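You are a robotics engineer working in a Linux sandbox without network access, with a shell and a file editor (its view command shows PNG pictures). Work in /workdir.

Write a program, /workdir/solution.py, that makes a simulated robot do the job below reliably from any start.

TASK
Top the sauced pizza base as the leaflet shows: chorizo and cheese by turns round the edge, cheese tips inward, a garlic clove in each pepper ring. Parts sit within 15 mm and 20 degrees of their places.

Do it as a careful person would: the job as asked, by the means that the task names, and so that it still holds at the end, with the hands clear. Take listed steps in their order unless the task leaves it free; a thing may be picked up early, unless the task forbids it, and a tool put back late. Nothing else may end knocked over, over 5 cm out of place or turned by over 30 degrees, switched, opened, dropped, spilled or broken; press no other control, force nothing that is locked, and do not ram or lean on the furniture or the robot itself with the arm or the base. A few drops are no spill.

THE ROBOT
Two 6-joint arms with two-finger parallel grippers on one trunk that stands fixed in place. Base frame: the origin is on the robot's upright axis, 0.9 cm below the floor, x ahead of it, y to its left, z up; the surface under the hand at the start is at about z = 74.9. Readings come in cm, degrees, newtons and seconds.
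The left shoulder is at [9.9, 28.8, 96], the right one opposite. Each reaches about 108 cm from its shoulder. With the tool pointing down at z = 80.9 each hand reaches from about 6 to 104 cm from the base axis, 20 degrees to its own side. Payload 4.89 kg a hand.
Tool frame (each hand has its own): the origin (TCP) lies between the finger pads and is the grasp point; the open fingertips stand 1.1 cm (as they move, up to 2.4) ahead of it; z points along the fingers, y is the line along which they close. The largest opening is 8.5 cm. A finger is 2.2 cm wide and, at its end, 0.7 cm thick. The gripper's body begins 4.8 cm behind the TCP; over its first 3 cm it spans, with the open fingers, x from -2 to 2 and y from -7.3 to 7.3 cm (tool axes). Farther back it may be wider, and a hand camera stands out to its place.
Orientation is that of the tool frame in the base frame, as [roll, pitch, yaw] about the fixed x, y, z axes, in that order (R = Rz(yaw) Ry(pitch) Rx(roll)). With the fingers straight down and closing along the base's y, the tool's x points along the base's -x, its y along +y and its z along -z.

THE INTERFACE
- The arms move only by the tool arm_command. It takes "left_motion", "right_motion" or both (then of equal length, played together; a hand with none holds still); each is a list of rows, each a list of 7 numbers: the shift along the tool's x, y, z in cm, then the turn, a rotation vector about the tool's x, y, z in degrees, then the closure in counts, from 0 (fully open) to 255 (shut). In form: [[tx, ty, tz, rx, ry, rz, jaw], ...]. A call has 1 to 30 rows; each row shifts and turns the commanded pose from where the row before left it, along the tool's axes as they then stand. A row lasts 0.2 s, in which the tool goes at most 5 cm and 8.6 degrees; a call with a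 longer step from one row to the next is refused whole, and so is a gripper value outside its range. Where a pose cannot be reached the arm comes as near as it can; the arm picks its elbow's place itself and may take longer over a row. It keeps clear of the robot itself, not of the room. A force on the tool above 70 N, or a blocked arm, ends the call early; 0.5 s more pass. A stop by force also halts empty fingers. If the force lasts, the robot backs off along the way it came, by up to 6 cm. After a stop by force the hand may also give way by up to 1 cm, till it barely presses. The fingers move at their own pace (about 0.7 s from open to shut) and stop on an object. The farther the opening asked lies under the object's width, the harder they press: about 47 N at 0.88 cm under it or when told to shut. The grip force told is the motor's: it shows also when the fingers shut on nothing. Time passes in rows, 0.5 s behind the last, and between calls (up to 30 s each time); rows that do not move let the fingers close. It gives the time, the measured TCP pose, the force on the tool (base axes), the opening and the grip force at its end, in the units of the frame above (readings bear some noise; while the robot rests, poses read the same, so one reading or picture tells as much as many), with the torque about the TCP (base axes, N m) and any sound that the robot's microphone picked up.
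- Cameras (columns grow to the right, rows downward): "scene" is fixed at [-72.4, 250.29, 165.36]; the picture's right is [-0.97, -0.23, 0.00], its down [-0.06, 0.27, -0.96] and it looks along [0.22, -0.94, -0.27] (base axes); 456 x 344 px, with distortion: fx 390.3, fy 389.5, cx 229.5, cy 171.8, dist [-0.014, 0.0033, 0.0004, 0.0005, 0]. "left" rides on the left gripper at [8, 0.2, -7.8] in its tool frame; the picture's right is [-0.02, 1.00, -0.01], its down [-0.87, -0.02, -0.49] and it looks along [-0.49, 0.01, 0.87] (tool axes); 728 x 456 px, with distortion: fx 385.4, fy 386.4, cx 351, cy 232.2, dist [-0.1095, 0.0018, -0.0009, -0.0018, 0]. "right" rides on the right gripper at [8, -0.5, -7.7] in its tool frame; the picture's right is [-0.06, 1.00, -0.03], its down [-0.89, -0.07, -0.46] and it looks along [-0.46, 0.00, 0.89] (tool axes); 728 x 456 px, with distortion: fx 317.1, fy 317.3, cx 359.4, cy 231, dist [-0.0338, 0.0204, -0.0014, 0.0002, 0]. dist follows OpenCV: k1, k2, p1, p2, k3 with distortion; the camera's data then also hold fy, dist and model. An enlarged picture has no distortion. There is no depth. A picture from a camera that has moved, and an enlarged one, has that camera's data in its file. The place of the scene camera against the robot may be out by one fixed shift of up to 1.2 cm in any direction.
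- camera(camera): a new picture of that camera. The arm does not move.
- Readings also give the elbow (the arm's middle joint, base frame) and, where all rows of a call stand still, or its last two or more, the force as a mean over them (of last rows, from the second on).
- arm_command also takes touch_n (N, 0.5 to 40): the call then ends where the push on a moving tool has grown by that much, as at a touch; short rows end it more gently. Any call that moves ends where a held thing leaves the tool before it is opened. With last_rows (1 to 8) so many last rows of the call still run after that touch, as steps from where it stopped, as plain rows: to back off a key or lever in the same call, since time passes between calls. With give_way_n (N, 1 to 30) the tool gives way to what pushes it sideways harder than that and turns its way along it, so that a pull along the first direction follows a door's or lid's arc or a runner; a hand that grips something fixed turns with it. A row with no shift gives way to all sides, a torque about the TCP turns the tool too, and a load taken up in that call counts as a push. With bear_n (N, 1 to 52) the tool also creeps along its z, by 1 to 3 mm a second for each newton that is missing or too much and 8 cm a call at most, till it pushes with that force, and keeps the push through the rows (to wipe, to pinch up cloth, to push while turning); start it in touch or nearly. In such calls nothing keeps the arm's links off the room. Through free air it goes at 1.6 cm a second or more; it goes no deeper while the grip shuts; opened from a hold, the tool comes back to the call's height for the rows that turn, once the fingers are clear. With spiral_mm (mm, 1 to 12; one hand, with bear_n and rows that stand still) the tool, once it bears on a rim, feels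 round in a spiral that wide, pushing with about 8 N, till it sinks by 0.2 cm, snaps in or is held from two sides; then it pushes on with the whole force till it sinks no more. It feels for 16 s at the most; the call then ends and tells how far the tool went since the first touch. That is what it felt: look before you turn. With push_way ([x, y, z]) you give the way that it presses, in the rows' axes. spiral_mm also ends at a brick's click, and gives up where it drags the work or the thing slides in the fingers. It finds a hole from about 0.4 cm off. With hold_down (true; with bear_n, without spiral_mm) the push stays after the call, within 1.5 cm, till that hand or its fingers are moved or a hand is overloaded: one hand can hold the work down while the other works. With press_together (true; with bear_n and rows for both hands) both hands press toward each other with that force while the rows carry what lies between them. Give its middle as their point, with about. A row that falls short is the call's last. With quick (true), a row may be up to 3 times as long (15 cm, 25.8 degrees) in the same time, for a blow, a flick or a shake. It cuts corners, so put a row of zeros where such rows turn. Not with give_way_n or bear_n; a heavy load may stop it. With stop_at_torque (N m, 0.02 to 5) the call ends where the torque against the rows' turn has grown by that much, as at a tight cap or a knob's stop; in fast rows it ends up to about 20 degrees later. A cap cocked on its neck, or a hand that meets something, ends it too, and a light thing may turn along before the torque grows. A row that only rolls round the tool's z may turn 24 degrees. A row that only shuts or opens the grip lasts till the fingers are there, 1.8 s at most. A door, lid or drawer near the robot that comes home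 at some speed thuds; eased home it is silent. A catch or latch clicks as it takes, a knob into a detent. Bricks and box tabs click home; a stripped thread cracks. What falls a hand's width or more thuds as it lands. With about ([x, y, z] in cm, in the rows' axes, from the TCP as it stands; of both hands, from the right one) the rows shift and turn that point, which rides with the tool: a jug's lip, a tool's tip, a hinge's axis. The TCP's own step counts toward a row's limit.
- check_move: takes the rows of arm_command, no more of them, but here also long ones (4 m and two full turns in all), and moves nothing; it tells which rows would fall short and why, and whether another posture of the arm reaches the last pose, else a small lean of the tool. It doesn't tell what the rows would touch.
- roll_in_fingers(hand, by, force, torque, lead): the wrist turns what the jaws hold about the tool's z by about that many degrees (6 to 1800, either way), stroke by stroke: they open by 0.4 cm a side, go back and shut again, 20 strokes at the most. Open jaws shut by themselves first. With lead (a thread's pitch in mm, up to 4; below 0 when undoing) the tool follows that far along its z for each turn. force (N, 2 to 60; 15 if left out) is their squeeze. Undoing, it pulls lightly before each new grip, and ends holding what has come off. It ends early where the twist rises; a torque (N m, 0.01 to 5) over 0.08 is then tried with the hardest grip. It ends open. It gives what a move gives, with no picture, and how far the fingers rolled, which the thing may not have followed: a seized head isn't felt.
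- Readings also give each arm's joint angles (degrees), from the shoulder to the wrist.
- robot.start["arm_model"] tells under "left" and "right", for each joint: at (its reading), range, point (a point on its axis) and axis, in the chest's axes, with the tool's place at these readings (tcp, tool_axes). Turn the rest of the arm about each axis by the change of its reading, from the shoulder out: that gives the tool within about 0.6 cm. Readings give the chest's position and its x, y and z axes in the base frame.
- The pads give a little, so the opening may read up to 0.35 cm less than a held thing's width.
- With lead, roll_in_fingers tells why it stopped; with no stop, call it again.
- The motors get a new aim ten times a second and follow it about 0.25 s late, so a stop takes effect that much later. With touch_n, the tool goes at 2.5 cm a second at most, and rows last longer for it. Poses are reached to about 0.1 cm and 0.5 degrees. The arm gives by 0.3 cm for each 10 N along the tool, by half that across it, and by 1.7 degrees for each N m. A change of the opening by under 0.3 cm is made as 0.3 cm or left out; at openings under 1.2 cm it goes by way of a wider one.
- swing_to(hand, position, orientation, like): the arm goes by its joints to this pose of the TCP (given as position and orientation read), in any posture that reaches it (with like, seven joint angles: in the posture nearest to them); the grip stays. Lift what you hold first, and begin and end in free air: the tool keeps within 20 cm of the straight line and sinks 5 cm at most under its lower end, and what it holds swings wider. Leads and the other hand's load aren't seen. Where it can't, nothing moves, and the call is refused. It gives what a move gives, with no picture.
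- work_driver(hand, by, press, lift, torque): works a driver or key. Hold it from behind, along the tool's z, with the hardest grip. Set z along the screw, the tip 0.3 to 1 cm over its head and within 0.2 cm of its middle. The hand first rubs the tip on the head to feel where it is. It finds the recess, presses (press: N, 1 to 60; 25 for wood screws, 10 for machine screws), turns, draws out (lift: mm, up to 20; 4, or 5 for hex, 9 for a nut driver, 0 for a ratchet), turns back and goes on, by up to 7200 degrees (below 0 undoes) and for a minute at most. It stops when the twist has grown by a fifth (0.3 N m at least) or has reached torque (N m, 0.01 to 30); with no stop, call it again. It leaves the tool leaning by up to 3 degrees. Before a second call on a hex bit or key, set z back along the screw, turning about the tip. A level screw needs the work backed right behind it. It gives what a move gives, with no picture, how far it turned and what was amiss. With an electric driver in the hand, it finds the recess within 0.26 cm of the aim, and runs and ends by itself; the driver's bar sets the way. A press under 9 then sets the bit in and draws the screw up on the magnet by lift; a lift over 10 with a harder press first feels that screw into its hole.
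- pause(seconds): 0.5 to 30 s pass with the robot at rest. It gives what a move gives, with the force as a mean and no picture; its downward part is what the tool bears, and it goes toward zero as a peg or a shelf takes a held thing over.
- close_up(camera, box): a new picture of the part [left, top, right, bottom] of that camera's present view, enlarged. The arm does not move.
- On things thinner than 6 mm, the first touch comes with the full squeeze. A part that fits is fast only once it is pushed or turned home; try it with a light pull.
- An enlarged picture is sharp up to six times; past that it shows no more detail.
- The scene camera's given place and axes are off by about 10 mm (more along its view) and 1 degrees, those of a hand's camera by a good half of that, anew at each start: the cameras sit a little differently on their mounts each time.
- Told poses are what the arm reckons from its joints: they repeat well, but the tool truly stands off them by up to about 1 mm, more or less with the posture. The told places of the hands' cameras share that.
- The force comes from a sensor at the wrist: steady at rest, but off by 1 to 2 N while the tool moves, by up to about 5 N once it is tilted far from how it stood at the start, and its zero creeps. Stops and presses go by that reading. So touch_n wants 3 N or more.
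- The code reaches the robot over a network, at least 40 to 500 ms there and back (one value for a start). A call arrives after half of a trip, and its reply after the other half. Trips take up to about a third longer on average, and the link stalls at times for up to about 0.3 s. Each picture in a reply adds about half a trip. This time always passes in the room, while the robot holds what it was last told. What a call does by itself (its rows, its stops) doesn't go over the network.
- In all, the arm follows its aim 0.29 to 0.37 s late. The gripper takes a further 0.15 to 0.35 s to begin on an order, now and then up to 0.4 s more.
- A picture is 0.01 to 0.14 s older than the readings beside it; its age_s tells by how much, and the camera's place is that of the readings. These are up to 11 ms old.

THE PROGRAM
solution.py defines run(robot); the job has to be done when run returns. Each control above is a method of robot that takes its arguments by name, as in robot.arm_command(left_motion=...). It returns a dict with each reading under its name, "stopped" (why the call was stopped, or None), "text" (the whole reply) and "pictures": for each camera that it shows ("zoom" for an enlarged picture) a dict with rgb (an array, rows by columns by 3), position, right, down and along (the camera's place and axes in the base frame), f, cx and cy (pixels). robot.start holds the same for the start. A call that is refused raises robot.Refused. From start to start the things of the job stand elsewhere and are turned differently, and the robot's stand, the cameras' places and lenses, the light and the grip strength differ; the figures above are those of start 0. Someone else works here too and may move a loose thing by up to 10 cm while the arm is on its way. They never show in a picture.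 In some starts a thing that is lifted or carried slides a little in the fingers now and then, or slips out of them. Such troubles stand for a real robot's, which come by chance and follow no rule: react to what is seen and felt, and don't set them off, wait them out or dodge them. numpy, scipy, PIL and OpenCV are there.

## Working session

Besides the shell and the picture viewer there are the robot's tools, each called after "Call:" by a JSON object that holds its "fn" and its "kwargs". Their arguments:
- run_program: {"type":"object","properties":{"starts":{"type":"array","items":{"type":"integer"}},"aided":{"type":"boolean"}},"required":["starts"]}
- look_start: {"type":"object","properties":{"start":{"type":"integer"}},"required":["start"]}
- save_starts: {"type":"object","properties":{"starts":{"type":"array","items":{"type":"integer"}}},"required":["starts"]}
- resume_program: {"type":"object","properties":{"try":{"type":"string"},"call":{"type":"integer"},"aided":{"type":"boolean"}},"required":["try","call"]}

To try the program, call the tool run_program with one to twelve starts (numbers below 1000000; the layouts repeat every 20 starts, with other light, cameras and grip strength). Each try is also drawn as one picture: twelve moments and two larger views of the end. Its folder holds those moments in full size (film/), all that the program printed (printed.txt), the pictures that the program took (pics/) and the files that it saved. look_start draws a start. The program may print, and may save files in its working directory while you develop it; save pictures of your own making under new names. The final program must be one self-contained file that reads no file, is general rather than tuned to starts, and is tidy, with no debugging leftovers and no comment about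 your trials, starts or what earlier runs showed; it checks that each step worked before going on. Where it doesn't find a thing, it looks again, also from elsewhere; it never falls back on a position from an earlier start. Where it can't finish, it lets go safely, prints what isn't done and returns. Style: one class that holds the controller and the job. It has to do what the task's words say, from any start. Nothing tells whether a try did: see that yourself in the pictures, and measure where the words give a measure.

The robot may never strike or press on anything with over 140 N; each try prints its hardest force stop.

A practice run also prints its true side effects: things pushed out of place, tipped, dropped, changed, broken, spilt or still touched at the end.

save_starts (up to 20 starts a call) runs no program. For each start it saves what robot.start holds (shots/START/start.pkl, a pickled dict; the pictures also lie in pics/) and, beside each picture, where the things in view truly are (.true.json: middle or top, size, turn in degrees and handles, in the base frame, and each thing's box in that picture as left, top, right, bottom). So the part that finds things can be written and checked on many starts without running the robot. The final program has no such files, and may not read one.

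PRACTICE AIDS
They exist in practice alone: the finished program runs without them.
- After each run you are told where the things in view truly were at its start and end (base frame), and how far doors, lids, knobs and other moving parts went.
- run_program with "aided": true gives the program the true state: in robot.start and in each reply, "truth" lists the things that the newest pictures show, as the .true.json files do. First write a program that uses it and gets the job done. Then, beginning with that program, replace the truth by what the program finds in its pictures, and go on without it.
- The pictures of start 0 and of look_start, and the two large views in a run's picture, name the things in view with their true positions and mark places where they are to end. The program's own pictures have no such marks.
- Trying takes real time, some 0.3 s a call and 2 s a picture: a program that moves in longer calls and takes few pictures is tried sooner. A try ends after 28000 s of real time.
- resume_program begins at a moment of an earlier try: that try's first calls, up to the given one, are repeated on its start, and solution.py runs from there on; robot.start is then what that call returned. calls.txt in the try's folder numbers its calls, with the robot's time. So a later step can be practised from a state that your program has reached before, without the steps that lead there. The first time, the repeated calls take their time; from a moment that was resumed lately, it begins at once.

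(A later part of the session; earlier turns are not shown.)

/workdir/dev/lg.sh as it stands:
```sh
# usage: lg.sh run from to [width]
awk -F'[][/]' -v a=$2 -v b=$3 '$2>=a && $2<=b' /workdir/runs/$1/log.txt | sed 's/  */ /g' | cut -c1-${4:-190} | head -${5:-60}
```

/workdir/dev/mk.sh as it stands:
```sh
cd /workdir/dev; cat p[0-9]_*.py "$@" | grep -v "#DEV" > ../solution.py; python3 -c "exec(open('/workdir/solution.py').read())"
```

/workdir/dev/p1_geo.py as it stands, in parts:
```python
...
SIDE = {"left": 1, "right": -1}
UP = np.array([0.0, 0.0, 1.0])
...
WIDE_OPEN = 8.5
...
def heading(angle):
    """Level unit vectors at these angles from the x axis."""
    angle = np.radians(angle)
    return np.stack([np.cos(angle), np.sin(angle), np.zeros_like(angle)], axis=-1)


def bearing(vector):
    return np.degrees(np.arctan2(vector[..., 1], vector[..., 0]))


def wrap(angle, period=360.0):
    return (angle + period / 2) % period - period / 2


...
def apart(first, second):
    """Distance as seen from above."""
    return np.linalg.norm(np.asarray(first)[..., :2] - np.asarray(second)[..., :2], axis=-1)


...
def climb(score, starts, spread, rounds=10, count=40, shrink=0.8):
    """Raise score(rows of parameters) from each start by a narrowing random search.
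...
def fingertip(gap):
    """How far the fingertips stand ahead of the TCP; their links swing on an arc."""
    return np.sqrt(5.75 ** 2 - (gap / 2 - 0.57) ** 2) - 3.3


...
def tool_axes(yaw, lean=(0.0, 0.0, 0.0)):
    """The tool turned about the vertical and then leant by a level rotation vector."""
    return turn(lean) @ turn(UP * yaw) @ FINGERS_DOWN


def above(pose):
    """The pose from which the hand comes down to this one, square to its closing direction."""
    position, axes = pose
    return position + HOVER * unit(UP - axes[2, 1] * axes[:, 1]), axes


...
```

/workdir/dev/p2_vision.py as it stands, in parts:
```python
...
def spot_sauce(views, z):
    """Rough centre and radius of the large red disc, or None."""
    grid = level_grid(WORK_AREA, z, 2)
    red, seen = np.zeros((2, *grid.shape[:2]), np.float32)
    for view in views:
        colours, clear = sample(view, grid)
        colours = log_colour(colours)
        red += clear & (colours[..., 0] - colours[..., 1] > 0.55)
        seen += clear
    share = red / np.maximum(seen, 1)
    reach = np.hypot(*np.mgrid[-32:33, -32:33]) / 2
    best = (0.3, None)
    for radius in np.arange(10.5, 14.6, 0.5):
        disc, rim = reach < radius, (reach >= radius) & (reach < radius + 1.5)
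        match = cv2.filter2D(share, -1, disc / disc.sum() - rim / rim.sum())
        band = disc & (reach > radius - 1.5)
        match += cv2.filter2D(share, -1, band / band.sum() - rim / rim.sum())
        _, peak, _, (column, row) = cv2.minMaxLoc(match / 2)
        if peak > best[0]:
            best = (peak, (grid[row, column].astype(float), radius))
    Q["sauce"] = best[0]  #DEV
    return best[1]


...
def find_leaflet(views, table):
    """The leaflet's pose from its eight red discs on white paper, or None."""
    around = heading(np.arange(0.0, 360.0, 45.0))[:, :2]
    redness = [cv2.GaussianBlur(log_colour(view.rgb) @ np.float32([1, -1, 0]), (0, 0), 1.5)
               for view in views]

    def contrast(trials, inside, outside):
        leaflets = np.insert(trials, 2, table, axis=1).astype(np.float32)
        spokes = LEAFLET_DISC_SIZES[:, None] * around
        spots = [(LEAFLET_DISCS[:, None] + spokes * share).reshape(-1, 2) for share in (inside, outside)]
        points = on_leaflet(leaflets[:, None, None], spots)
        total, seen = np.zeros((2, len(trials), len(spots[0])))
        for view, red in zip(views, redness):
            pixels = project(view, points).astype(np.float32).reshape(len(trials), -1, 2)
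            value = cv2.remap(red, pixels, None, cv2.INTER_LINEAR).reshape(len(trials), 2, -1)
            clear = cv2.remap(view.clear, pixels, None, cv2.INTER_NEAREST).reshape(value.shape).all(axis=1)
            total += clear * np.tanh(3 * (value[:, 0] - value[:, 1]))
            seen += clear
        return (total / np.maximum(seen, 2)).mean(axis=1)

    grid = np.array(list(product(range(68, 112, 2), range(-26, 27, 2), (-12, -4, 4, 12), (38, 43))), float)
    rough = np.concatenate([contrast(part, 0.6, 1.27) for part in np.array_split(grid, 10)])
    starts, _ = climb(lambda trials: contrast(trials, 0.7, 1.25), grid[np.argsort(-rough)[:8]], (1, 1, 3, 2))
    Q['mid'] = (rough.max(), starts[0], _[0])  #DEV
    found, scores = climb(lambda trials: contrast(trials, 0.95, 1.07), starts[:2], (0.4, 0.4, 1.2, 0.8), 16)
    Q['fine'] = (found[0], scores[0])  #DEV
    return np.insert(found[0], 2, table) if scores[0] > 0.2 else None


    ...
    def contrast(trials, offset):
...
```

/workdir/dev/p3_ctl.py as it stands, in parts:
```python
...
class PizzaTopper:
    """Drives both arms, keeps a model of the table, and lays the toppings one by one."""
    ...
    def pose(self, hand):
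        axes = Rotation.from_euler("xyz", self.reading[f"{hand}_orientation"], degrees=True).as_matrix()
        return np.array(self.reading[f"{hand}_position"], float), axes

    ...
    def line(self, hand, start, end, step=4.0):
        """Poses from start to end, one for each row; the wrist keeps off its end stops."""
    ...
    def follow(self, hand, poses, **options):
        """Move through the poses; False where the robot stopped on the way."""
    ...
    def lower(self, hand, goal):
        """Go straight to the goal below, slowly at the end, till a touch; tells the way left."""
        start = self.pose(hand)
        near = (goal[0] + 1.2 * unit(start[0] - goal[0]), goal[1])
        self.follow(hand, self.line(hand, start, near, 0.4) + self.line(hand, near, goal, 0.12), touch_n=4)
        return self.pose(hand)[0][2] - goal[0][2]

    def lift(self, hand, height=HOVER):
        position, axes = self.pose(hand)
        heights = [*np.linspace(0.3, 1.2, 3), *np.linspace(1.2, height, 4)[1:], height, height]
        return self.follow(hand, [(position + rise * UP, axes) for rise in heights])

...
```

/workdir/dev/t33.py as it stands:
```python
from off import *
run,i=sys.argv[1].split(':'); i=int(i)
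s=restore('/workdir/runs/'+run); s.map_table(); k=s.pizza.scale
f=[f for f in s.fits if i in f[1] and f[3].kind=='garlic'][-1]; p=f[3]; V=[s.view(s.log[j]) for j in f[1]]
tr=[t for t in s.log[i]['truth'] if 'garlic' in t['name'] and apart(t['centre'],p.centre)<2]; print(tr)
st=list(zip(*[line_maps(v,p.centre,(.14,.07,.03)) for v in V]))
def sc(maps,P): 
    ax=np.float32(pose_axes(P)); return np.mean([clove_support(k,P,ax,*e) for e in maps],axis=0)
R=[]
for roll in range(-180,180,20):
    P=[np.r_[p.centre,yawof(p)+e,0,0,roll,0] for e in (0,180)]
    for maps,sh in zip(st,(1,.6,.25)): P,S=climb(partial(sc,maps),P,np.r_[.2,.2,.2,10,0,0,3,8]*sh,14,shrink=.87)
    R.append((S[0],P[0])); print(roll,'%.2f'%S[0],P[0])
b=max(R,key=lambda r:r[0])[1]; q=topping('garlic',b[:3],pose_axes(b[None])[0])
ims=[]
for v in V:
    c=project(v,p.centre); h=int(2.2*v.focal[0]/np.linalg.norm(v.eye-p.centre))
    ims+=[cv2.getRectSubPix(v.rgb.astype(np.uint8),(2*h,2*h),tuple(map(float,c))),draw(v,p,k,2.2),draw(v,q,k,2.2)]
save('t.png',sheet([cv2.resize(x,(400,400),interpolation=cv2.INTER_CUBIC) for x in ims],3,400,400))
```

```bash
cd /workdir/dev && python3 - <<'E'
p='p2_vision.py'; s=open(p).read()
s=s.replace("""    Q['mid'] = (rough.max(), starts[0], _[0])  #DEV
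""","").replace("""    Q['fine'] = (found[0], scores[0])  #DEV
""","").replace("""    Q["sauce"] = best[0]  #DEV
""","")
s=s.replace("""    starts, _ = climb(lambda trials: contrast(trials, 0.7, 1.25), grid[np.argsort(-rough)[:8]], (1, 1, 3, 2))
    found, scores = climb(lambda trials: contrast(trials, 0.95, 1.07), starts[:2], (0.4, 0.4, 1.2, 0.8), 16)
    return np.insert(found[0], 2, table) if scores[0] > 0.2 else None
""","""    starts, scores = climb(lambda trials: contrast(trials, 0.7, 1.25), grid[np.argsort(-rough)[:8]], (1, 1, 3, 2))
    found, _ = climb(lambda trials: contrast(trials, 0.95, 1.07), starts[:2], (0.4, 0.4, 1.2, 0.8), 16)
    return np.insert(found[0], 2, table) if scores[0] > 0.25 else None
""")
open(p,'w').write(s)
E
sh lg.sh 033_start5281 165 300 200 200 | grep -v "gap ask" | grep -v "che\|cho" | head -60
```

```text
[168/65] fit level 1 garlic (81.9 -6.2 75.5) d (-0.27 0.09 -0.14) yaw -21 (1) tilt 0 score 0.47 roll 0 true-me (0.12 -0.12 -0.09) yaw -1 tilt 0
[173/67] fit thorough 2 garlic (92.9 32.4 74.2) d (0.11 0.06 0.00) yaw 7 (2) tilt 0 score 0.49 roll 0 true-me (-0.10 -0.04 -0.03) yaw -1 tilt 0
[173/67] fit thorough 2 garlic (92.0 38.4 74.2) d (-0.08 0.05 -0.38) yaw 94 (4) tilt 0 score 0.41 roll 110 true-me (0.08 -0.05 0.07) yaw -3 tilt 84
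[173/67] !! roll False
[173/67] PLAN garlic left to REST cost 111 grasp 31 dir 75 w 1.58 rooms 0.45 1.30 leans 0 0 t 1.9
[175/68] fit level 1 garlic (92.0 38.6 74.2) d (-0.05 0.13 0.00) yaw 100 (6) tilt 0 score 0.35 roll 110 true-me (0.13 -0.18 0.07) yaw -9 tilt 84
[183/68] holds True F 2.4
[185/68] lower left 0.09 (0.3 -0.5 0.3)
[189/69] fit level 1 garlic (54.2 -23.8 74.2) d (0.20 0.15 0.00) yaw -7 (-7) tilt 0 score 0.29 roll 110 true-me (-0.06 -0.09 0.07) yaw -7 tilt 84
[194/71] fit thorough 2 garlic (54.1 -23.8 74.2) d (0.17 0.15 0.00) yaw -27 (-27) tilt 0 score 0.30 roll 0 true-me (-0.04 -0.09 0.07) yaw 13 tilt 84
[199/73] fit thorough 2 garlic (92.9 32.5 74.2) d (0.00 0.02 0.00) yaw 6 (-1) tilt 0 score 0.49 roll 0 true-me (-0.10 -0.06 -0.03) yaw 0 tilt 0
[199/73] PLAN garlic left to 90.0 cost 32 grasp 0 dir 90 w 1.46 rooms 0.65 0.30 leans 0 0 t 0.1
[201/74] fit level 1 garlic (92.8 32.4 74.2) d (-0.09 -0.01 0.00) yaw 3 (-3) tilt 0 score 0.45 roll 0 true-me (-0.01 -0.05 -0.03) yaw 3 tilt 0
[203/74] lower left -0.09 (0.3 0.4 0.2)
[207/74] holds True F 2.9
[214/76] fit level 1 garlic (79.6 -0.5 75.5) d (-0.13 -0.07 -0.14) yaw 66 (-2) tilt 0 score 0.53 roll 0 true-me (0.10 0.05 -0.09) yaw 2 tilt 0
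[219/78] fit thorough 2 garlic (89.3 -19.5 74.2) d (-0.01 -0.07 0.00) yaw 175 (-3) tilt 0 score 0.44 roll 0 true-me (-0.18 -0.07 -0.03) yaw 0 tilt 0
[219/78] PLAN garlic right to 180.0 cost 52 grasp 32 dir 90 w 1.46 rooms 0.65 0.45 leans 15 15 t 2.2
[221/79] fit level 1 garlic (89.2 -19.5 74.2) d (-0.10 -0.01 0.00) yaw 174 (-1) tilt 0 score 0.44 roll 0 true-me (-0.08 -0.06 -0.03) yaw 1 tilt 0
[228/79] holds True F 2.3
[231/80] lower left -0.10 (-1.2 -0.3 -0.4)
[235/81] fit level 1 garlic (73.6 -2.7 75.5) d (-0.25 0.19 -0.14) yaw 157 (-0) tilt 0 score 0.50 roll 0 true-me (0.10 -0.09 -0.09) yaw 1 tilt 0
[239/83] fit thorough 2 garlic (54.2 -23.8 74.2) d (0.03 0.00 0.00) yaw -28 (-1) tilt 0 score 0.26 roll 0 true-me (-0.07 -0.09 0.07) yaw 14 tilt 84
[239/83] !! notthere garlic (54.1 -23.8 74.2)
[244/85] fit thorough 2 garlic (62.9 32.0 76.8) d (-0.62 0.01 1.62) yaw 102 (-81) tilt 2 score 0.13 roll 0 
[244/85] !! notthere garlic (63.6 32.0 75.2)
[248/87] fit thorough 2 garlic (91.1 17.4 75.4) d (0.61 0.51 0.26) yaw 148 (134) tilt 0 score 0.15 roll 0 
[248/87] !! notthere garlic (90.5 16.9 75.2)
[252/89] fit thorough 2 garlic (75.6 15.3 75.4) d (0.47 -0.03 0.00) yaw -167 (-1) tilt 0 score 0.13 roll 0 
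[252/89] !! notthere garlic (75.2 15.3 75.4)
[252/89] !! search
[289/107] fit thorough 2 garlic (54.1 -23.8 74.2) d (-0.06 0.15 0.00) yaw -26 (-5) tilt 0 score 0.22 roll 0 true-me (0.05 -0.10 0.07) yaw 12 tilt 84
[289/107] !! notthere garlic (54.1 -24.0 74.2)
[294/109] fit thorough 2 garlic (90.3 27.2 75.8) d (0.55 0.19 0.67) yaw -78 (-79) tilt 1 score 0.15 roll 0 
[294/109] !! notthere garlic (89.8 27.0 75.2)
[298/111] fit thorough 2 garlic (91.2 16.8 75.9) d (0.61 -0.09 0.67) yaw -78 (-92) tilt 0 score 0.13 roll 0 
[298/111] !! notthere garlic (90.5 16.9 75.2)
[298/111] !! search
```

```bash
cd /workdir/dev && sh lg.sh 033_start5201 190 520 200 300 | grep -v "gap ask" | grep -v "che\|cho\|ring" | grep -B2 -A3 "bear\|roll True" | head -70
```

```text
[191/72] fit thorough 2 garlic (93.4 38.5 74.2) d (-0.05 -0.06 0.00) yaw 117 (1) tilt 0 score 0.44 roll -174 true-me (-0.06 0.13 -0.03) yaw 0 tilt 168
[193/72] lower left -0.09 (-0.8 0.2 0.0)
[194/72] bear (92.47 37.98 77.25) (-1.3 0.7 3.8) (42.05 -53.98 105.94) (0.1 0.6 -0.2)
[195/72] bear (95.33 39.49 76.91) (-0.2 0.6 0.1) (42.06 -53.98 105.94) (0.6 0.3 0.2)
[196/72] bear (96.06 39.82 75.98) (-2.1 -0.8 3.3) (42.05 -53.98 105.94) (0.3 0.5 0.0)
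[197/72] !! roll True
[201/74] fit thorough 2 garlic (95.2 39.4 74.7) d (0.02 0.02 0.45) yaw 139 (22) tilt 2 score 0.10 roll 0 true-me (-1.79 -1.01 -0.48) yaw -21 tilt 168
[201/74] !! notthere garlic (95.2 39.4 74.2)
[206/76] fit thorough 2 garlic (89.2 -19.6 74.2) d (-0.02 0.02 0.00) yaw 175 (-0) tilt 0 score 0.42 roll 0 true-me (-0.10 0.00 -0.03) yaw -0 tilt 0
--
[226/81] !! search
[264/99] fit thorough 2 garlic (93.4 38.4 74.2) d (-0.05 0.16 0.00) yaw 117 (179) tilt 0 score 0.40 roll -174 true-me (-0.04 0.01 -0.03) yaw 1 tilt 168
[267/99] bear (92.54 37.95 77.21) (-0.5 0.8 4.0) (41.98 -53.86 106.07) (-0.1 0.4 0.2)
[268/99] bear (95.51 39.37 76.94) (-0.1 0.1 0.3) (41.99 -53.86 106.06) (-0.1 0.6 0.2)
[269/99] bear (96.14 39.70 75.97) (-2.4 -0.8 4.3) (41.98 -53.86 106.07) (0.3 0.6 0.2)
[270/99] !! roll True
[274/101] fit thorough 2 garlic (95.0 39.7 74.7) d (-0.22 0.34 0.46) yaw -100 (142) tilt 2 score 0.11 roll 0 true-me (-1.33 -1.46 -0.48) yaw -145 tilt 168
[274/101] !! notthere garlic (95.2 39.3 74.2)
[274/101] !! search
[312/119] fit thorough 2 garlic (93.7 38.1 74.2) d (-0.02 0.11 0.00) yaw 114 (-175) tilt 0 score 0.39 roll -174 true-me (0.01 0.09 -0.03) yaw 1 tilt 168
[315/119] bear (92.78 37.71 77.24) (-0.5 0.7 4.9) (41.99 -53.92 106.02) (0.4 0.6 0.5)
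[316/119] bear (95.78 39.02 76.95) (-0.6 -0.3 0.4) (42.00 -53.92 106.02) (-0.3 0.5 0.7)
[317/119] bear (96.49 39.38 75.99) (-1.9 0.4 2.6) (41.99 -53.92 106.02) (-0.1 0.4 0.4)
[318/119] !! roll True
[322/121] fit thorough 2 garlic (96.1 38.6 74.2) d (0.52 -0.37 0.00) yaw 123 (9) tilt 0 score 0.11 roll 0 true-me (-2.17 -0.85 -0.03) yaw -9 tilt 168
[322/121] !! notthere garlic (95.5 38.9 74.2)
[322/121] !! search
[360/139] fit thorough 2 garlic (93.9 37.6 74.2) d (-0.01 0.11 0.00) yaw 113 (-175) tilt 0 score 0.38 roll -174 true-me (-0.05 0.06 -0.03) yaw 1 tilt 168
[363/139] bear (92.97 37.27 77.19) (-1.1 0.5 3.2) (42.01 -53.91 105.93) (-0.2 0.9 0.5)
[364/139] bear (96.03 38.51 76.99) (0.1 0.6 2.1) (42.02 -53.91 105.93) (-0.2 1.1 0.0)
[365/139] bear (96.71 38.75 75.97) (-2.1 -0.5 4.3) (42.01 -53.91 105.93) (0.2 0.7 0.5)
[366/139] !! roll True
[370/141] fit thorough 2 garlic (95.7 38.4 74.2) d (-0.11 -0.01 0.00) yaw -126 (121) tilt 0 score 0.10 roll 0 true-me (-1.61 -0.83 -0.03) yaw -116 tilt 168
[370/141] !! notthere garlic (95.8 38.4 74.2)
[374/143] fit thorough 2 garlic (63.1 31.6 75.4) d (-0.53 -0.33 0.29) yaw -5 (173) tilt 0 score 0.10 roll 0 
--
[374/143] !! search
[412/161] fit thorough 2 garlic (94.2 37.5 74.2) d (-0.01 0.11 0.00) yaw 116 (178) tilt 0 score 0.39 roll -174 true-me (-0.11 0.08 -0.03) yaw 2 tilt 168
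[415/161] bear (93.33 37.09 77.23) (-1.6 0.7 3.7) (41.98 -53.97 106.06) (-0.5 1.0 0.7)
[416/161] bear (96.30 38.54 76.75) (-0.4 0.5 1.1) (41.99 -53.96 106.05) (-0.3 1.2 0.8)
[417/161] bear (97.02 38.86 75.96) (-0.6 0.6 1.2) (41.99 -53.96 106.05) (-0.6 1.2 0.8)
[418/161] !! roll True
[422/163] fit thorough 2 garlic (96.4 37.9 74.2) d (0.39 -0.47 0.00) yaw -64 (-180) tilt 0 score 0.11 roll 0 true-me (-2.13 -0.74 -0.03) yaw -176 tilt 168
[422/163] !! notthere garlic (96.0 38.4 74.2)
[422/163] !! search
[460/181] fit thorough 2 garlic (94.3 37.1 74.2) d (-0.04 0.19 0.00) yaw 119 (180) tilt 0 score 0.39 roll -174 true-me (-0.02 0.08 -0.03) yaw 1 tilt 168
[462/181] lower left -0.09 (0.2 0.1 0.9)
[463/181] bear (93.40 36.67 77.20) (-0.6 0.6 3.3) (42.04 -53.88 105.93) (-0.2 0.7 0.3)
[464/181] bear (96.29 38.27 76.82) (-0.3 0.4 0.1) (42.05 -53.88 105.93) (-0.1 1.1 0.9)
[465/181] bear (96.90 38.60 75.98) (-1.7 -0.5 3.6) (42.04 -53.89 105.93) (-0.4 0.9 0.5)
[466/181] !! roll True
[470/183] fit thorough 2 garlic (96.0 38.0 74.7) d (-0.05 -0.07 0.51) yaw 136 (17) tilt 2 score 0.10 roll 0 true-me (-1.65 -1.04 -0.54) yaw -18 tilt 168
[470/183] !! notthere garlic (96.1 38.1 74.2)
[470/183] !! search
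```

```bash
cd /workdir/dev && sh lg.sh 033_start5241 255 340 200 200 | grep -v "gap ask" | grep -v "che\|cho\|ring" | head -40; python3 t33.py 033_start5281:82 | cut -c1-200
```

```text
[257/103] fit level 1 garlic (82.1 -6.5 75.4) d (0.11 -0.15 -0.14) yaw -23 (-0) tilt 0 score 0.48 roll 0 true-me (-0.04 0.11 -0.03) yaw 1 tilt 0
[262/105] fit thorough 2 garlic (92.3 32.3 74.6) d (-0.13 0.08 0.39) yaw 38 (16) tilt 8 score 0.29 roll 0 true-me (0.13 -0.02 -0.16) yaw -30 tilt 38
[262/105] fit thorough 2 garlic (91.7 37.8 74.2) d (-0.06 0.06 -0.37) yaw 96 (14) tilt 0 score 0.45 roll 110 true-me (0.11 0.14 0.03) yaw -1 tilt 96
[262/105] !! roll False
[262/105] PLAN garlic left to REST cost 175 grasp 72 dir 2 w 2.55 rooms 0.45 1.30 leans 15 15 t 2.4
[264/106] fit level 1 garlic (91.7 37.8 74.2) d (0.06 0.06 0.00) yaw 91 (-5) tilt 0 score 0.31 roll 110 true-me (0.05 0.08 0.03) yaw 4 tilt 96
[266/106] lower left -0.10 (0.0 -0.8 0.4)
[269/106] holds True F 0.6
[275/107] fit level 1 garlic (53.8 -24.0 74.2) d (0.04 -0.00 0.00) yaw -5 (-5) tilt 0 score 0.34 roll 110 true-me (0.05 0.07 0.03) yaw 4 tilt 96
[280/109] fit thorough 2 garlic (53.9 -23.9 74.2) d (0.03 0.09 0.00) yaw 2 (7) tilt 0 score 0.38 roll 110 true-me (0.02 -0.02 0.03) yaw -3 tilt 96
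[284/111] fit thorough 2 garlic (53.9 -23.8 74.2) d (-0.01 0.03 0.00) yaw 0 (-2) tilt 0 score 0.33 roll 110 true-me (0.03 -0.05 0.03) yaw -1 tilt 96
[287/111] bear (42.25 53.98 105.96) (-0.4 0.1 0.3) (53.85 -24.54 77.49) (-1.4 0.1 3.6)
[288/111] bear (42.25 53.98 105.96) (-0.4 0.0 -0.1) (53.90 -21.57 77.20) (-0.5 -2.0 2.9)
[289/111] !! roll True
[293/113] fit thorough 2 garlic (53.9 -22.5 74.2) d (0.02 -0.11 0.00) yaw -20 (-20) tilt 0 score 0.52 roll 0 true-me (0.02 0.07 0.03) yaw 1 tilt 0
[293/113] PLAN garlic right to 270.0 cost 48 grasp 9 dir 90 w 1.46 rooms 0.90 0.30 leans 30 30 t 0.3
[295/114] fit level 1 garlic (53.9 -22.4 74.2) d (-0.01 0.06 0.00) yaw -20 (-0) tilt 0 score 0.46 roll 0 true-me (0.03 0.02 0.03) yaw 1 tilt 0
[300/114] holds True F 1.2
[307/116] fit level 1 garlic (76.4 -8.6 75.4) d (0.06 0.16 -0.14) yaw -114 (-1) tilt 0 score 0.51 roll 0 true-me (0.03 0.09 -0.03) yaw 1 tilt 0
[312/118] fit thorough 2 garlic (92.4 32.2 74.5) d (0.11 -0.08 -0.11) yaw 12 (-26) tilt 31 score 0.36 roll 0 true-me (0.02 0.07 -0.05) yaw -4 tilt 38
[312/118] PLAN garlic left to REST cost 117 grasp 9 dir 90 w 1.46 rooms 0.45 0.90 leans 4 30 t 1.6
[314/119] fit level 1 garlic (92.4 32.3 74.5) d (-0.03 0.02 0.00) yaw 10 (-2) tilt 31 score 0.32 roll 0 true-me (0.05 0.05 -0.05) yaw -2 tilt 38
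[319/119] holds True F 3.6
[321/119] lower left 0.22 (-0.8 -1.6 3.8)
[326/120] fit level 1 garlic (54.1 -23.8 74.2) d (0.33 0.13 0.00) yaw -56 (4) tilt 0 score 0.46 roll 0 true-me (0.06 0.04 0.03) yaw 0 tilt 0
[331/122] fit thorough 2 garlic (54.1 -23.8 74.2) d (0.01 0.01 0.00) yaw -56 (-0) tilt 0 score 0.50 roll 0 true-me (0.06 0.04 0.03) yaw 0 tilt 0
[335/124] fit thorough 2 garlic (54.1 -23.8 74.2) d (0.00 -0.01 0.00) yaw -56 (-0) tilt 0 score 0.52 roll 0 true-me (0.05 0.05 0.03) yaw 0 tilt 0
[335/124] PLAN garlic right to 180.0 cost 50 grasp 32 dir 90 w 1.46 rooms 1.30 0.45 leans 15 15 t 1.5
[337/125] fit level 1 garlic (54.1 -23.9 74.2) d (-0.01 -0.03 0.00) yaw -56 (0) tilt 0 score 0.49 roll 0 true-me (0.07 0.08 0.03) yaw -0 tilt 0
[{'name': 'garlic clove', 'centre': [54.1, -23.9, 74.3], 'size': [2.6, 1.5, 1.2], 'yaw': -14.0, 'tilt': 84, 'foot_top_z': [73.1, 75.4]}]
-180 0.26 [  54.15  -23.78   74.08   -1.72    0.      0.   -184.39  -13.95]
-160 0.26 [  54.09  -23.78   74.23    1.52    0.      0.   -164.71  -16.23]
-140 0.31 [  54.13  -23.8    74.26   -2.16    0.      0.   -143.35   -9.15]
-120 0.31 [  54.15  -23.8    74.37   -4.8     0.      0.   -125.65   -5.77]
-100 0.30 [  54.2   -23.81   74.44  -10.51    0.      0.   -101.04   -1.72]
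-80 0.34 [ 54.18 -23.81  74.42 -10.8    0.     0.   -88.98  -4.61]
-60 0.26 [ 54.17 -23.86  74.49 -10.48   0.     0.   -67.1   -2.37]
-40 0.24 [ 54.16 -23.78  74.33 -25.31   0.     0.   -44.04  -8.08]
-20 0.24 [ 54.16 -23.8   74.31 -26.16   0.     0.   -25.15  -2.84]
0 0.27 [ 54.17 -23.82  74.28 -26.97   0.     0.    -1.68   2.55]
20 0.21 [ 54.18 -23.93  74.42 -15.34   0.     0.    22.02  15.08]
40 0.34 [ 54.16 -23.87  74.33 -17.17   0.     0.    45.52  16.58]
60 0.32 [ 54.23 -23.88  74.26 -15.23   0.     0.    61.26  13.23]
80 0.35 [ 54.17 -23.84  74.31 -14.66   0.     0.    78.47  17.68]
100 0.38 [ 54.18 -23.81  74.26 -12.89   0.     0.    91.61  19.29]
120 0.29 [ 54.22 -23.79  74.25  -8.66   0.     0.   113.37   8.98]
140 0.25 [ 54.15 -23.79  74.06  -3.27   0.     0.   133.5   -9.27]
160 0.24 [ 54.12 -23.79  74.13   1.     0.     0.   155.13 -13.52]
```

View /workdir/dev/t.png

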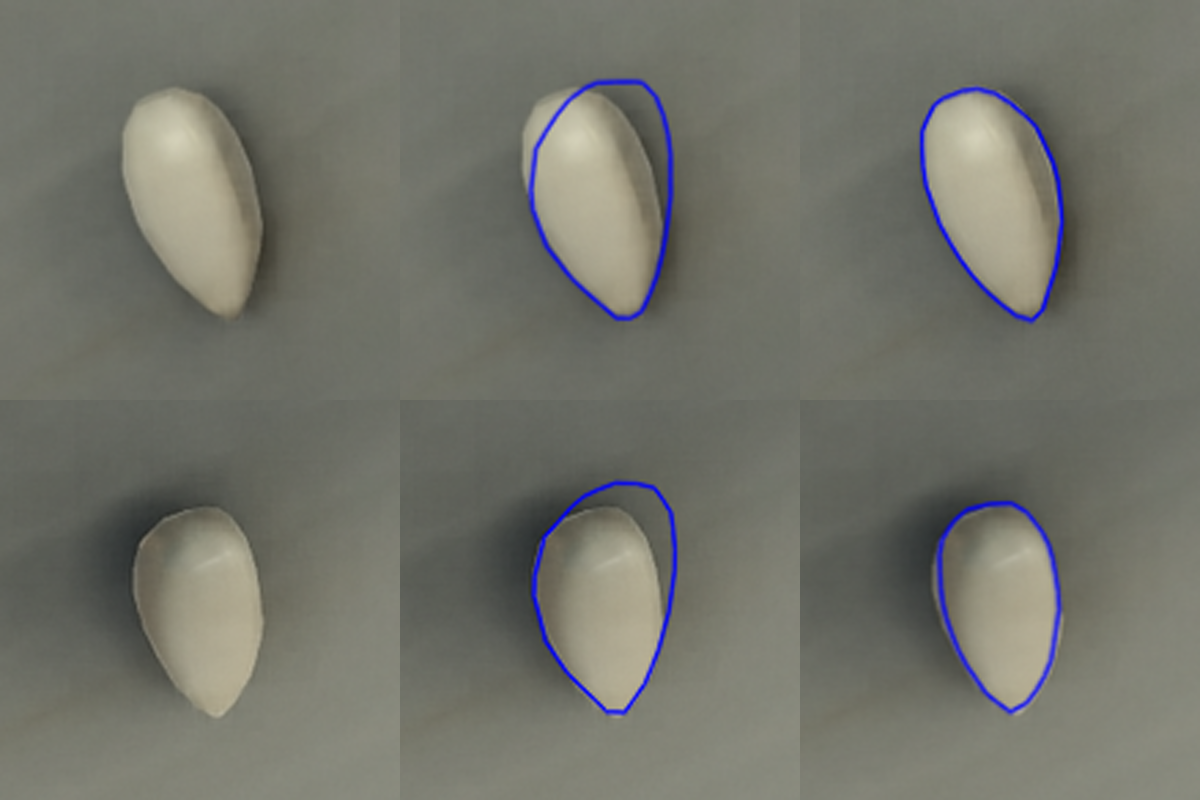

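```bash
cd /workdir/dev && sed -i 's/^CLOVE_FACES = .*/CLOVE_FACES = {0: 0, 83: -16, 88: 18, 110: 23, -174: -10, -107: 0}/' p2_vision.py; ls; sed -n 188,200p ../runs/033_start5201/calls.txt | cut -c1-160; sh lg.sh 033_start5101 200 400 200 300 | grep -v "gap ask" | grep -v "che\|cho\|ring" | grep -B1 -A1 "bear\|roll True" | head -40
```

```text
above.png
base.py
c.py
cal.py
cal0.npy
cal0.pkl
cal1.pkl
cal3.npy
cal3.pkl
cal7.npy
cal7.pkl
cand.pkl
collect.py
collect2.py
crust.py
det0.pkl
det1.pkl
det3.pkl
det7.pkl
devlog.py
exp1.py
exp2.py
exp3.py
exp4.py
exp5.py
exp6.py
gar.pkl
ge.py
geo.py
gl.py
gr.py
gs.py
gs2.py
gs3.py
gset.py
gx.py
l.py
leaf0.png
leaf22.png
lg.sh
m.py
mk.sh
mont0.png
mont1.png
mont2.png
mont3.png
mont4.png
mos.py
off.py
old1
old2
old3
p1_geo.py
p2_vision.py
p3_ctl.py
p4_job.py
shapes.pkl
shp.py
sw.py
sw2.py
t.png
t1.py
t10.py
t11.py
t12.py
t13.py
t14.py
t15.py
t16.py
t17.py
t18.py
t19.py
t2.png
t2.py
t20.py
t21.py
t22.py
t23.py
t24.py
t3.py
t30.py
t31.py
t32.py
t33.py
t34.py
t35.py
t36.py
t37.py
t4.py
t5.py
t6.py
t7.py
t8.py
t9.py
188 480.0 s arm_command
189 480.4 s close_up
190 483.3 s arm_command
191 483.7 s close_up
192 489.6 s arm_command
193 494.6 s arm_command
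194 497.7 s arm_command
195 504.8 s arm_command
196 507.3 s arm_command
197 510.0 s arm_command
198 512.1 s arm_command
199 512.5 s close_up
200 515.4 s arm_command
[201/77] fit thorough 2 garlic (93.0 38.2 74.3) d (-0.06 0.02 0.00) yaw 117 (-2) tilt 0 score 0.43 roll -174 true-me (0.00 0.05 -0.05) yaw 2 tilt 168
[204/77] bear (92.10 37.67 77.29) (-0.4 1.2 4.1) (42.11 -54.12 106.08) (0.2 -0.5 -0.1)
[205/77] bear (95.01 39.14 76.84) (0.2 0.2 -0.3) (42.12 -54.11 106.07) (0.3 -0.7 0.0)
[206/77] bear (95.68 39.46 76.05) (-2.2 -1.9 4.4) (42.10 -54.12 106.08) (0.2 -0.7 0.2)
[207/77] !! roll True
[211/79] fit thorough 2 garlic (94.8 39.2 74.3) d (0.01 0.12 0.00) yaw -17 (-134) tilt 0 score 0.13 roll 0 true-me (-1.81 -1.10 -0.05) yaw 138 tilt 168
--
[277/106] fit thorough 2 garlic (93.1 38.2 74.3) d (-0.06 0.16 0.00) yaw 120 (-177) tilt 0 score 0.40 roll -174 true-me (-0.10 -0.05 -0.05) yaw 1 tilt 168
[280/106] bear (92.25 37.72 77.25) (-0.8 0.7 3.7) (42.20 -53.99 106.15) (0.8 -0.6 0.0)
[281/106] bear (95.10 39.31 76.62) (0.2 0.1 0.4) (42.22 -53.98 106.15) (0.5 -0.8 0.0)
[282/106] bear (95.76 39.63 76.06) (-2.4 -1.1 4.3) (42.20 -53.99 106.15) (0.6 -0.6 -0.2)
[283/106] !! roll True
[287/108] fit thorough 2 garlic (94.6 38.5 74.3) d (-0.23 -0.69 0.00) yaw -62 (178) tilt 0 score 0.13 roll 0 true-me (-1.63 -0.67 -0.05) yaw -175 tilt 168
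--
[325/126] fit thorough 2 garlic (93.1 37.8 74.3) d (-0.04 0.10 0.00) yaw 122 (-176) tilt 0 score 0.38 roll -174 true-me (-0.10 -0.03 -0.05) yaw 1 tilt 168
[328/126] bear (92.23 37.35 77.28) (-2.2 0.8 7.1) (42.07 -54.19 106.13) (0.4 -0.6 -0.4)
[329/126] bear (95.00 39.10 76.87) (0.2 0.2 0.3) (42.08 -54.19 106.12) (0.4 -0.8 -0.1)
[330/126] bear (95.62 39.46 76.06) (-2.2 -0.8 4.5) (42.06 -54.20 106.13) (0.5 -0.4 -0.3)
[331/126] !! roll True
[335/128] fit thorough 2 garlic (94.6 38.8 74.3) d (-0.22 -0.10 0.00) yaw -110 (127) tilt 0 score 0.12 roll 0 true-me (-1.50 -1.02 -0.05) yaw -123 tilt 168
--
[377/148] fit thorough 2 garlic (93.2 37.8 74.3) d (-0.04 0.07 0.00) yaw 126 (-176) tilt 0 score 0.40 roll -174 true-me (-0.12 -0.01 -0.05) yaw 1 tilt 168
[380/148] bear (92.37 37.30 77.25) (-0.8 0.8 4.1) (42.03 -54.02 106.16) (0.8 -0.8 0.0)
[381/148] bear (95.09 39.11 77.44) (0.5 0.1 4.3) (42.03 -54.03 106.16) (0.5 -0.4 0.0)
[382/148] bear (95.74 39.67 77.27) (1.1 -0.4 2.8) (42.04 -54.02 106.16) (0.5 -0.8 0.1)
[383/148] !! roll True
[387/150] fit thorough 2 garlic (94.9 39.3 74.3) d (0.09 0.33 0.00) yaw 126 (-1) tilt 0 score 0.41 roll 0 true-me (-0.05 -0.05 -0.05) yaw 0 tilt 0
```

```bash
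cd /workdir/dev && head -30 exp6.py; cat > exp7.py <<'E'


def run(robot):
    s = PizzaTopper.__new__(PizzaTopper)
    s.robot, s.reading = robot, robot.start
    s.gap = dict.fromkeys(SIDE, WIDE_OPEN)
    s.within_reach = lambda hand, p, a: (p, a)
    s.posture = lambda hand, p, a: SimpleNamespace(azimuth=0)
    hand = 'left'; table = 73.6
    def clove():
        T = s.robot.camera(camera=hand)['truth']
        return min((t for t in T if 'garl' in t['name']), key=lambda t: apart(t['centre'], (94, 39)))
    def show(tag):
        t = clove(); print(tag, np.round(s.pose(hand)[0] - (0, 0, table + fingertip(s.gap[hand])), 2), np.round(s.reading[hand + '_force'], 1), t['centre'], t['yaw'], t['tilt'])
    c = clove()
    for sign, off, along in ((-1, -1.0, 0), (-1, -0.5, -0.3), (1, -0.5, -0.3)):
        c = clove()
        if c['tilt'] < 150: break
        way = sign * heading(c['yaw'] + 90.0); gap = 0.3
        axes = tool_axes(wrap(bearing(way), 180))
        start = np.r_[c['centre'][:2], table + 1.5 + fingertip(gap)] + off * way + along * heading(c['yaw'] + 0.)
        s.gap[hand] = gap
        s.follow(hand, s.line(hand, s.pose(hand), above((start, axes))))
        s.lower(hand, (start, axes))
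        s.follow(hand, [s.pose(hand)] * 10, bear_n=4); show('try %s %s %s' % (sign, off, along))
        for i in range(8):
            here = s.pose(hand)
            s.follow(hand, s.line(hand, here, (here[0] + 0.45 * way, axes), 0.11), bear_n=4); show('  ')
        s.lift(hand); show('end')
E
sh mk.sh exp7.py
```

```text
def run(robot):
    s=PizzaTopper(robot)
    def go(h,q): s.follow(h,s.line(h,s.pose(h),q)+[q]*2)
    R=np.array([62.,-16,102]); go('right',(R,tool_axes(0)))
    T=R+(-3,0,9)
    go('left',s.aim('left',T+(0,38,6),T,-90)); ims=[]
    for yaw in (0,-45,-90):
        go('right',(R,tool_axes(yaw)))
        v=s.look('left',T,13); im=v.rgb.astype(np.uint8).copy(); p,a=s.pose('right')
        for low,high in finger_boxes(8.5)+[((-4.2, -6.6, -9.5), (4.2, 6.6, -6.0)), ((-4.5, -4.5, -20.0), (4.5, 4.5, -7.0)),((4.0, -3.5, -13.0), (12.0, 3.5, -6.0))]:
            C=np.array(list(product(*zip(low,high)))); P=project(v,p+C@a.T).astype(int)
            for i,j in combinations(range(8),2):
                if (C[i]!=C[j]).sum()==1: cv2.line(im,tuple(P[i].tolist()),tuple(P[j].tolist()),(0,255,255),1)
        ims.append(im)
    ims.append(ims[0]*0)
    cv2.imwrite('hand.png',np.vstack([np.hstack(ims[:2]),np.hstack(ims[2:])])[...,::-1])
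```

Call:
{"fn": "resume_program", "kwargs": {"try": "033_start5201", "call": 192, "aided": true}}

```text
start 5201: the program ran to its end; ended at 561 s after 48 calls; force stops 0; side effects: none; picture: runs/034_start5201/film.png
truly, at the start (base frame, cm): chorizo slice middle [52.1, 5.8, 74.0], turned 141.0 degrees; sheep cheese piece middle [105.6, -32.6, 74.1], turned -18.0 degrees; chorizo slice middle [81.4, 15.3, 75.3], turned 60.0 degrees; sheep cheese piece middle [49.7, -14.8, 74.1], turned 144.0 degrees; chorizo slice middle [55.7, -7.8, 74.0], turned -99.0 degrees; sheep cheese piece middle [81.7, -54.1, 74.1], turned 22.0 degrees; chorizo slice middle [82.2, 32.6, 75.3], turned 149.0 degrees; sheep cheese piece middle [81.3, -26.5, 75.4], turned -175.0 degrees; chorizo slice middle [64.6, 24.3, 75.3], turned -137.0 degrees; sheep cheese piece middle [91.7, -26.0, 75.4], turned -136.0 degrees; chorizo slice middle [50.7, 25.3, 74.0], turned -3.0 degrees; green pepper ring middle [81.3, 41.4, 74.1], turned -44.0 degrees; garlic clove middle [93.3, 38.6, 74.2], turned 117.0 degrees; yellow pepper ring middle [83.6, 21.4, 75.4], turned 130.0 degrees; garlic clove middle [89.1, -19.6, 74.2], turned 175.0 degrees; garlic clove middle [92.8, 32.4, 74.2], turned 5.0 degrees
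truly, at the end (base frame, cm): sheep cheese piece middle [49.7, -14.8, 74.1], turned 144.0 degrees; chorizo slice middle [55.7, -7.8, 74.0], turned -99.0 degrees; sheep cheese piece middle [81.7, -54.1, 74.1], turned 22.0 degrees; sheep cheese piece middle [81.3, -26.5, 75.4], turned -175.0 degrees; sheep cheese piece middle [86.9, -44.9, 75.4], turned 131.0 degrees; green pepper ring middle [81.9, -6.4, 75.3], turned -118.0 degrees; garlic clove middle [96.8, 39.9, 74.3], turned 116.0 degrees; yellow pepper ring middle [76.3, -8.6, 75.3], turned 66.0 degrees; green pepper ring middle [73.9, -3.1, 75.3], turned 66.0 degrees; garlic clove middle [76.2, -8.6, 75.4], turned -111.0 degrees; yellow pepper ring middle [79.6, -0.6, 75.3], turned -117.0 degrees; garlic clove middle [79.7, -0.7, 75.4], turned 67.0 degrees; maple topping board middle [77.0, 25.4, 74.2], turned -85.0 degrees; leaflet middle [107.1, -2.7, 87.5], turned -87.0 degrees
try -1 -1.0 0 [92.44 38.21  1.17] [-2.1  0.9  3.9] [93.3, 38.6, 74.2] 117.0 171
   [92.81 38.42  1.15] [-0.2  1.   3.4] [93.4, 38.6, 74.2] 117.0 175
   [93.19 38.56  1.19] [-2.   0.9  5. ] [93.4, 38.6, 74.2] 116.0 175
   [93.54 38.71  1.14] [-3.5 -0.7  5.7] [93.7, 38.8, 74.2] 116.0 174
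   [94.05 39.    1.15] [-1.2  0.9  3.2] [93.7, 38.8, 74.2] 116.0 175
   [94.38 39.17  1.12] [-1.4 -0.3  3.2] [94.1, 39.0, 74.2] 117.0 180
   [94.77 39.36  1.09] [-2.1  0.   4.3] [94.5, 39.2, 74.2] 117.0 179
   [95.19 39.63  1.11] [-1.  -0.4  5.6] [94.9, 39.5, 74.2] 116.0 179
   [95.55 39.77  1.13] [-1.1 -0.5  2.8] [95.2, 39.6, 74.2] 116.0 175
end [95.6  39.74  2.21] [ 0.   0.3 -0.7] [95.2, 39.4, 74.2] 117.0 168
try -1 -0.5 -0.3 [94.85 38.94  1.21] [-2.   0.1  3.5] [95.2, 39.5, 74.2] 117.0 169
   [95.24 39.15  1.31] [-2.8  0.3  4.2] [95.5, 39.5, 74.3] 113.0 160
   [95.68 39.33  1.36] [-2.2  0.2  4.8] [95.7, 39.6, 74.3] 113.0 150
   [96.01 39.56  1.35] [-2.4  0.1  4.9] [96.0, 39.4, 74.3] 114.0 150
   [96.46 39.73  1.42] [-0.7 -0.2  5.1] [96.2, 39.5, 74.3] 113.0 132
   [96.91 39.97  1.37] [0.2 0.5 3.2] [96.4, 39.6, 74.3] 113.0 111
   [97.31 40.16  1.33] [-0.3  0.7  3. ] [96.6, 39.7, 74.3] 114.0 92
   [97.7  40.38  1.32] [-0.6  0.1  5.1] [96.8, 39.8, 74.3] 115.0 76
   [98.12 40.58  1.32] [ 0.8 -1.2  3.2] [97.0, 39.9, 74.3] 117.0 59
end [98.09 40.53  5.63] [-0.7  0.2 -0.1] [96.8, 39.9, 74.3] 116.0 71
```

```bash
cd /workdir/dev && python3 - <<'E'
s=open('exp7.py').read()
a=s.index("    for sign, off, along in")
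s=s[:a]+'''    for rep, (gap, force), along, sign in product((0, 1), ((0.3, 4), (0.3, 2), (0.9, 4)), (-0.9, -0.6, -0.3, 0, 0.5), (-1, 1)):
        c = clove()
        if c['tilt'] < 150: print('gone', c); break
        way = sign * heading(c['yaw'] + 90.0)
        axes = tool_axes(wrap(bearing(way), 180))
        start = np.r_[c['centre'][:2], table + 1.4 + fingertip(gap)] - 0.5 * way + along * heading(c['yaw'] + 0.)
        s.gap[hand] = gap
        s.follow(hand, s.line(hand, s.pose(hand), (start + UP, axes)) + s.line(hand, (start + UP, axes), (start, axes), 0.2))
        s.follow(hand, [s.pose(hand)] * 10, bear_n=force); t0 = clove()['tilt']
        first = here = s.pose(hand)
        s.follow(hand, s.line(hand, here, (here[0] + 1.0 * way, axes), 0.11), bear_n=force); t1 = clove()['tilt']
        here = s.pose(hand)
        if t1 < 152: s.follow(hand, s.line(hand, here, (here[0] - 0.6 * way, axes), 0.11), bear_n=force)
        s.lift(hand, 1.5); e = clove()
        print(gap, force, along, sign, '|', t0, t1, e['tilt'], e['centre'][:2], e['yaw'])
'''
open('exp8.py','w').write(s)
E
sh mk.sh exp8.py
```

```text
(no output)
```

Call:
{"fn": "resume_program", "kwargs": {"try": "033_start5201", "call": 192, "aided": true}}

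```text
start 5201: the program ran to its end; ended at 1307 s after 484 calls; force stops 0; side effects: the hand isn't clear of basque clove; picture: runs/035_start5201/film.png
truly, at the start (base frame, cm): chorizo slice middle [52.1, 5.8, 74.0], turned 141.0 degrees; sheep cheese piece middle [105.6, -32.6, 74.1], turned -18.0 degrees; chorizo slice middle [81.4, 15.3, 75.3], turned 60.0 degrees; sheep cheese piece middle [49.7, -14.8, 74.1], turned 144.0 degrees; chorizo slice middle [55.7, -7.8, 74.0], turned -99.0 degrees; sheep cheese piece middle [81.7, -54.1, 74.1], turned 22.0 degrees; chorizo slice middle [82.2, 32.6, 75.3], turned 149.0 degrees; sheep cheese piece middle [81.3, -26.5, 75.4], turned -175.0 degrees; chorizo slice middle [64.6, 24.3, 75.3], turned -137.0 degrees; sheep cheese piece middle [91.7, -26.0, 75.4], turned -136.0 degrees; chorizo slice middle [50.7, 25.3, 74.0], turned -3.0 degrees; green pepper ring middle [81.3, 41.4, 74.1], turned -44.0 degrees; garlic clove middle [93.3, 38.6, 74.2], turned 117.0 degrees; yellow pepper ring middle [83.6, 21.4, 75.4], turned 130.0 degrees; garlic clove middle [89.1, -19.6, 74.2], turned 175.0 degrees; garlic clove middle [92.8, 32.4, 74.2], turned 5.0 degrees
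truly, at the end (base frame, cm): sheep cheese piece middle [49.7, -14.8, 74.1], turned 144.0 degrees; chorizo slice middle [55.7, -7.8, 74.0], turned -99.0 degrees; sheep cheese piece middle [81.7, -54.1, 74.1], turned 22.0 degrees; chorizo slice middle [82.2, 32.6, 75.3], turned 149.0 degrees; sheep cheese piece middle [81.3, -26.5, 75.4], turned -175.0 degrees; sheep cheese piece middle [86.9, -44.9, 75.4], turned 131.0 degrees; green pepper ring middle [81.9, -6.4, 75.3], turned -118.0 degrees; garlic clove middle [95.9, 39.1, 74.1], turned 163.0 degrees; yellow pepper ring middle [76.3, -8.6, 75.3], turned 66.0 degrees; green pepper ring middle [73.9, -3.1, 75.3], turned 66.0 degrees; garlic clove middle [76.2, -8.6, 75.4], turned -111.0 degrees; yellow pepper ring middle [79.6, -0.6, 75.3], turned -117.0 degrees; garlic clove middle [79.7, -0.7, 75.4], turned 67.0 degrees; maple topping board middle [77.0, 25.4, 74.2], turned -85.0 degrees; leaflet middle [107.1, -2.7, 87.5], turned -87.0 degrees
3 1 | 168 165 165 [93.4, 38.6] 127.0
0.3 4 0 -1 | 166 179 168 [94.2, 39.2] 126.0
0.3 4 0 1 | 171 165 165 [93.8, 39.0] 128.0
0.3 4 0.5 -1 | 168 163 162 [94.5, 39.4] 128.0
0.3 4 0.5 1 | 162 144 157 [94.3, 39.1] 122.0
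0.3 2 -0.9 -1 | 164 168 168 [95.0, 39.4] 122.0
0.3 2 -0.9 1 | 168 171 168 [95.0, 39.4] 122.0
0.3 2 -0.6 -1 | 168 167 168 [95.0, 39.4] 122.0
0.3 2 -0.6 1 | 168 163 157 [94.5, 39.2] 123.0
0.3 2 -0.3 -1 | 159 159 157 [94.5, 39.3] 121.0
0.3 2 -0.3 1 | 159 158 157 [94.3, 39.3] 121.0
0.3 2 0 -1 | 158 168 168 [94.7, 39.2] 125.0
0.3 2 0 1 | 169 165 165 [94.3, 38.9] 130.0
0.3 2 0.5 -1 | 165 173 162 [94.8, 39.5] 129.0
0.3 2 0.5 1 | 163 150 162 [94.7, 39.4] 132.0
0.9 4 -0.9 -1 | 163 168 162 [94.8, 39.4] 132.0
0.9 4 -0.9 1 | 165 159 157 [94.6, 39.2] 127.0
0.9 4 -0.6 -1 | 160 162 162 [94.9, 39.4] 133.0
0.9 4 -0.6 1 | 163 157 157 [94.7, 39.2] 127.0
0.9 4 -0.3 -1 | 163 157 157 [94.6, 39.2] 123.0
0.9 4 -0.3 1 | 166 161 157 [94.3, 39.3] 124.0
0.9 4 0 -1 | 170 169 168 [94.7, 39.3] 122.0
0.9 4 0 1 | 171 172 168 [94.7, 39.1] 124.0
0.9 4 0.5 -1 | 168 167 168 [94.8, 39.2] 124.0
0.9 4 0.5 1 | 168 159 162 [94.4, 39.3] 130.0
0.3 4 -0.9 -1 | 168 168 168 [95.1, 39.5] 129.0
0.3 4 -0.9 1 | 167 154 162 [94.8, 39.6] 132.0
0.3 4 -0.6 -1 | 176 176 168 [95.0, 39.5] 132.0
0.3 4 -0.6 1 | 168 164 157 [94.5, 39.2] 134.0
0.3 4 -0.3 -1 | 159 175 168 [95.2, 39.4] 137.0
0.3 4 -0.3 1 | 168 165 165 [95.0, 38.8] 140.0
0.3 4 0 -1 | 166 180 168 [95.7, 39.6] 139.0
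0.3 4 0 1 | 170 165 165 [95.3, 39.3] 142.0
0.3 4 0.5 -1 | 168 168 162 [95.8, 39.8] 141.0
0.3 4 0.5 1 | 164 147 162 [95.8, 39.7] 143.0
0.3 2 -0.9 -1 | 165 167 168 [96.2, 40.0] 142.0
0.3 2 -0.9 1 | 168 165 157 [95.9, 39.9] 143.0
0.3 2 -0.6 -1 | 159 174 168 [96.3, 40.0] 147.0
0.3 2 -0.6 1 | 168 168 157 [96.0, 39.9] 148.0
0.3 2 -0.3 -1 | 158 174 168 [96.3, 40.0] 153.0
0.3 2 -0.3 1 | 169 165 165 [96.3, 39.6] 155.0
0.3 2 0 -1 | 165 172 168 [96.6, 39.8] 154.0
0.3 2 0 1 | 169 165 165 [96.3, 39.5] 156.0
0.3 2 0.5 -1 | 165 172 168 [96.6, 39.8] 156.0
0.3 2 0.5 1 | 168 164 157 [96.3, 39.3] 157.0
0.9 4 -0.9 -1 | 159 174 168 [96.7, 39.5] 161.0
0.9 4 -0.9 1 | 168 163 157 [96.5, 39.1] 162.0
0.9 4 -0.6 -1 | 159 169 162 [96.5, 39.4] 167.0
0.9 4 -0.6 1 | 164 155 157 [96.4, 39.1] 160.0
0.9 4 -0.3 -1 | 164 171 162 [96.2, 39.4] 163.0
0.9 4 -0.3 1 | 176 162 157 [95.9, 39.1] 161.0
0.9 4 0 -1 | 169 167 168 [96.2, 39.5] 160.0
0.9 4 0 1 | 170 164 165 [96.1, 39.2] 162.0
0.9 4 0.5 -1 | 167 174 168 [96.3, 39.4] 161.0
0.9 4 0.5 1 | 168 164 157 [95.9, 39.1] 163.0
```

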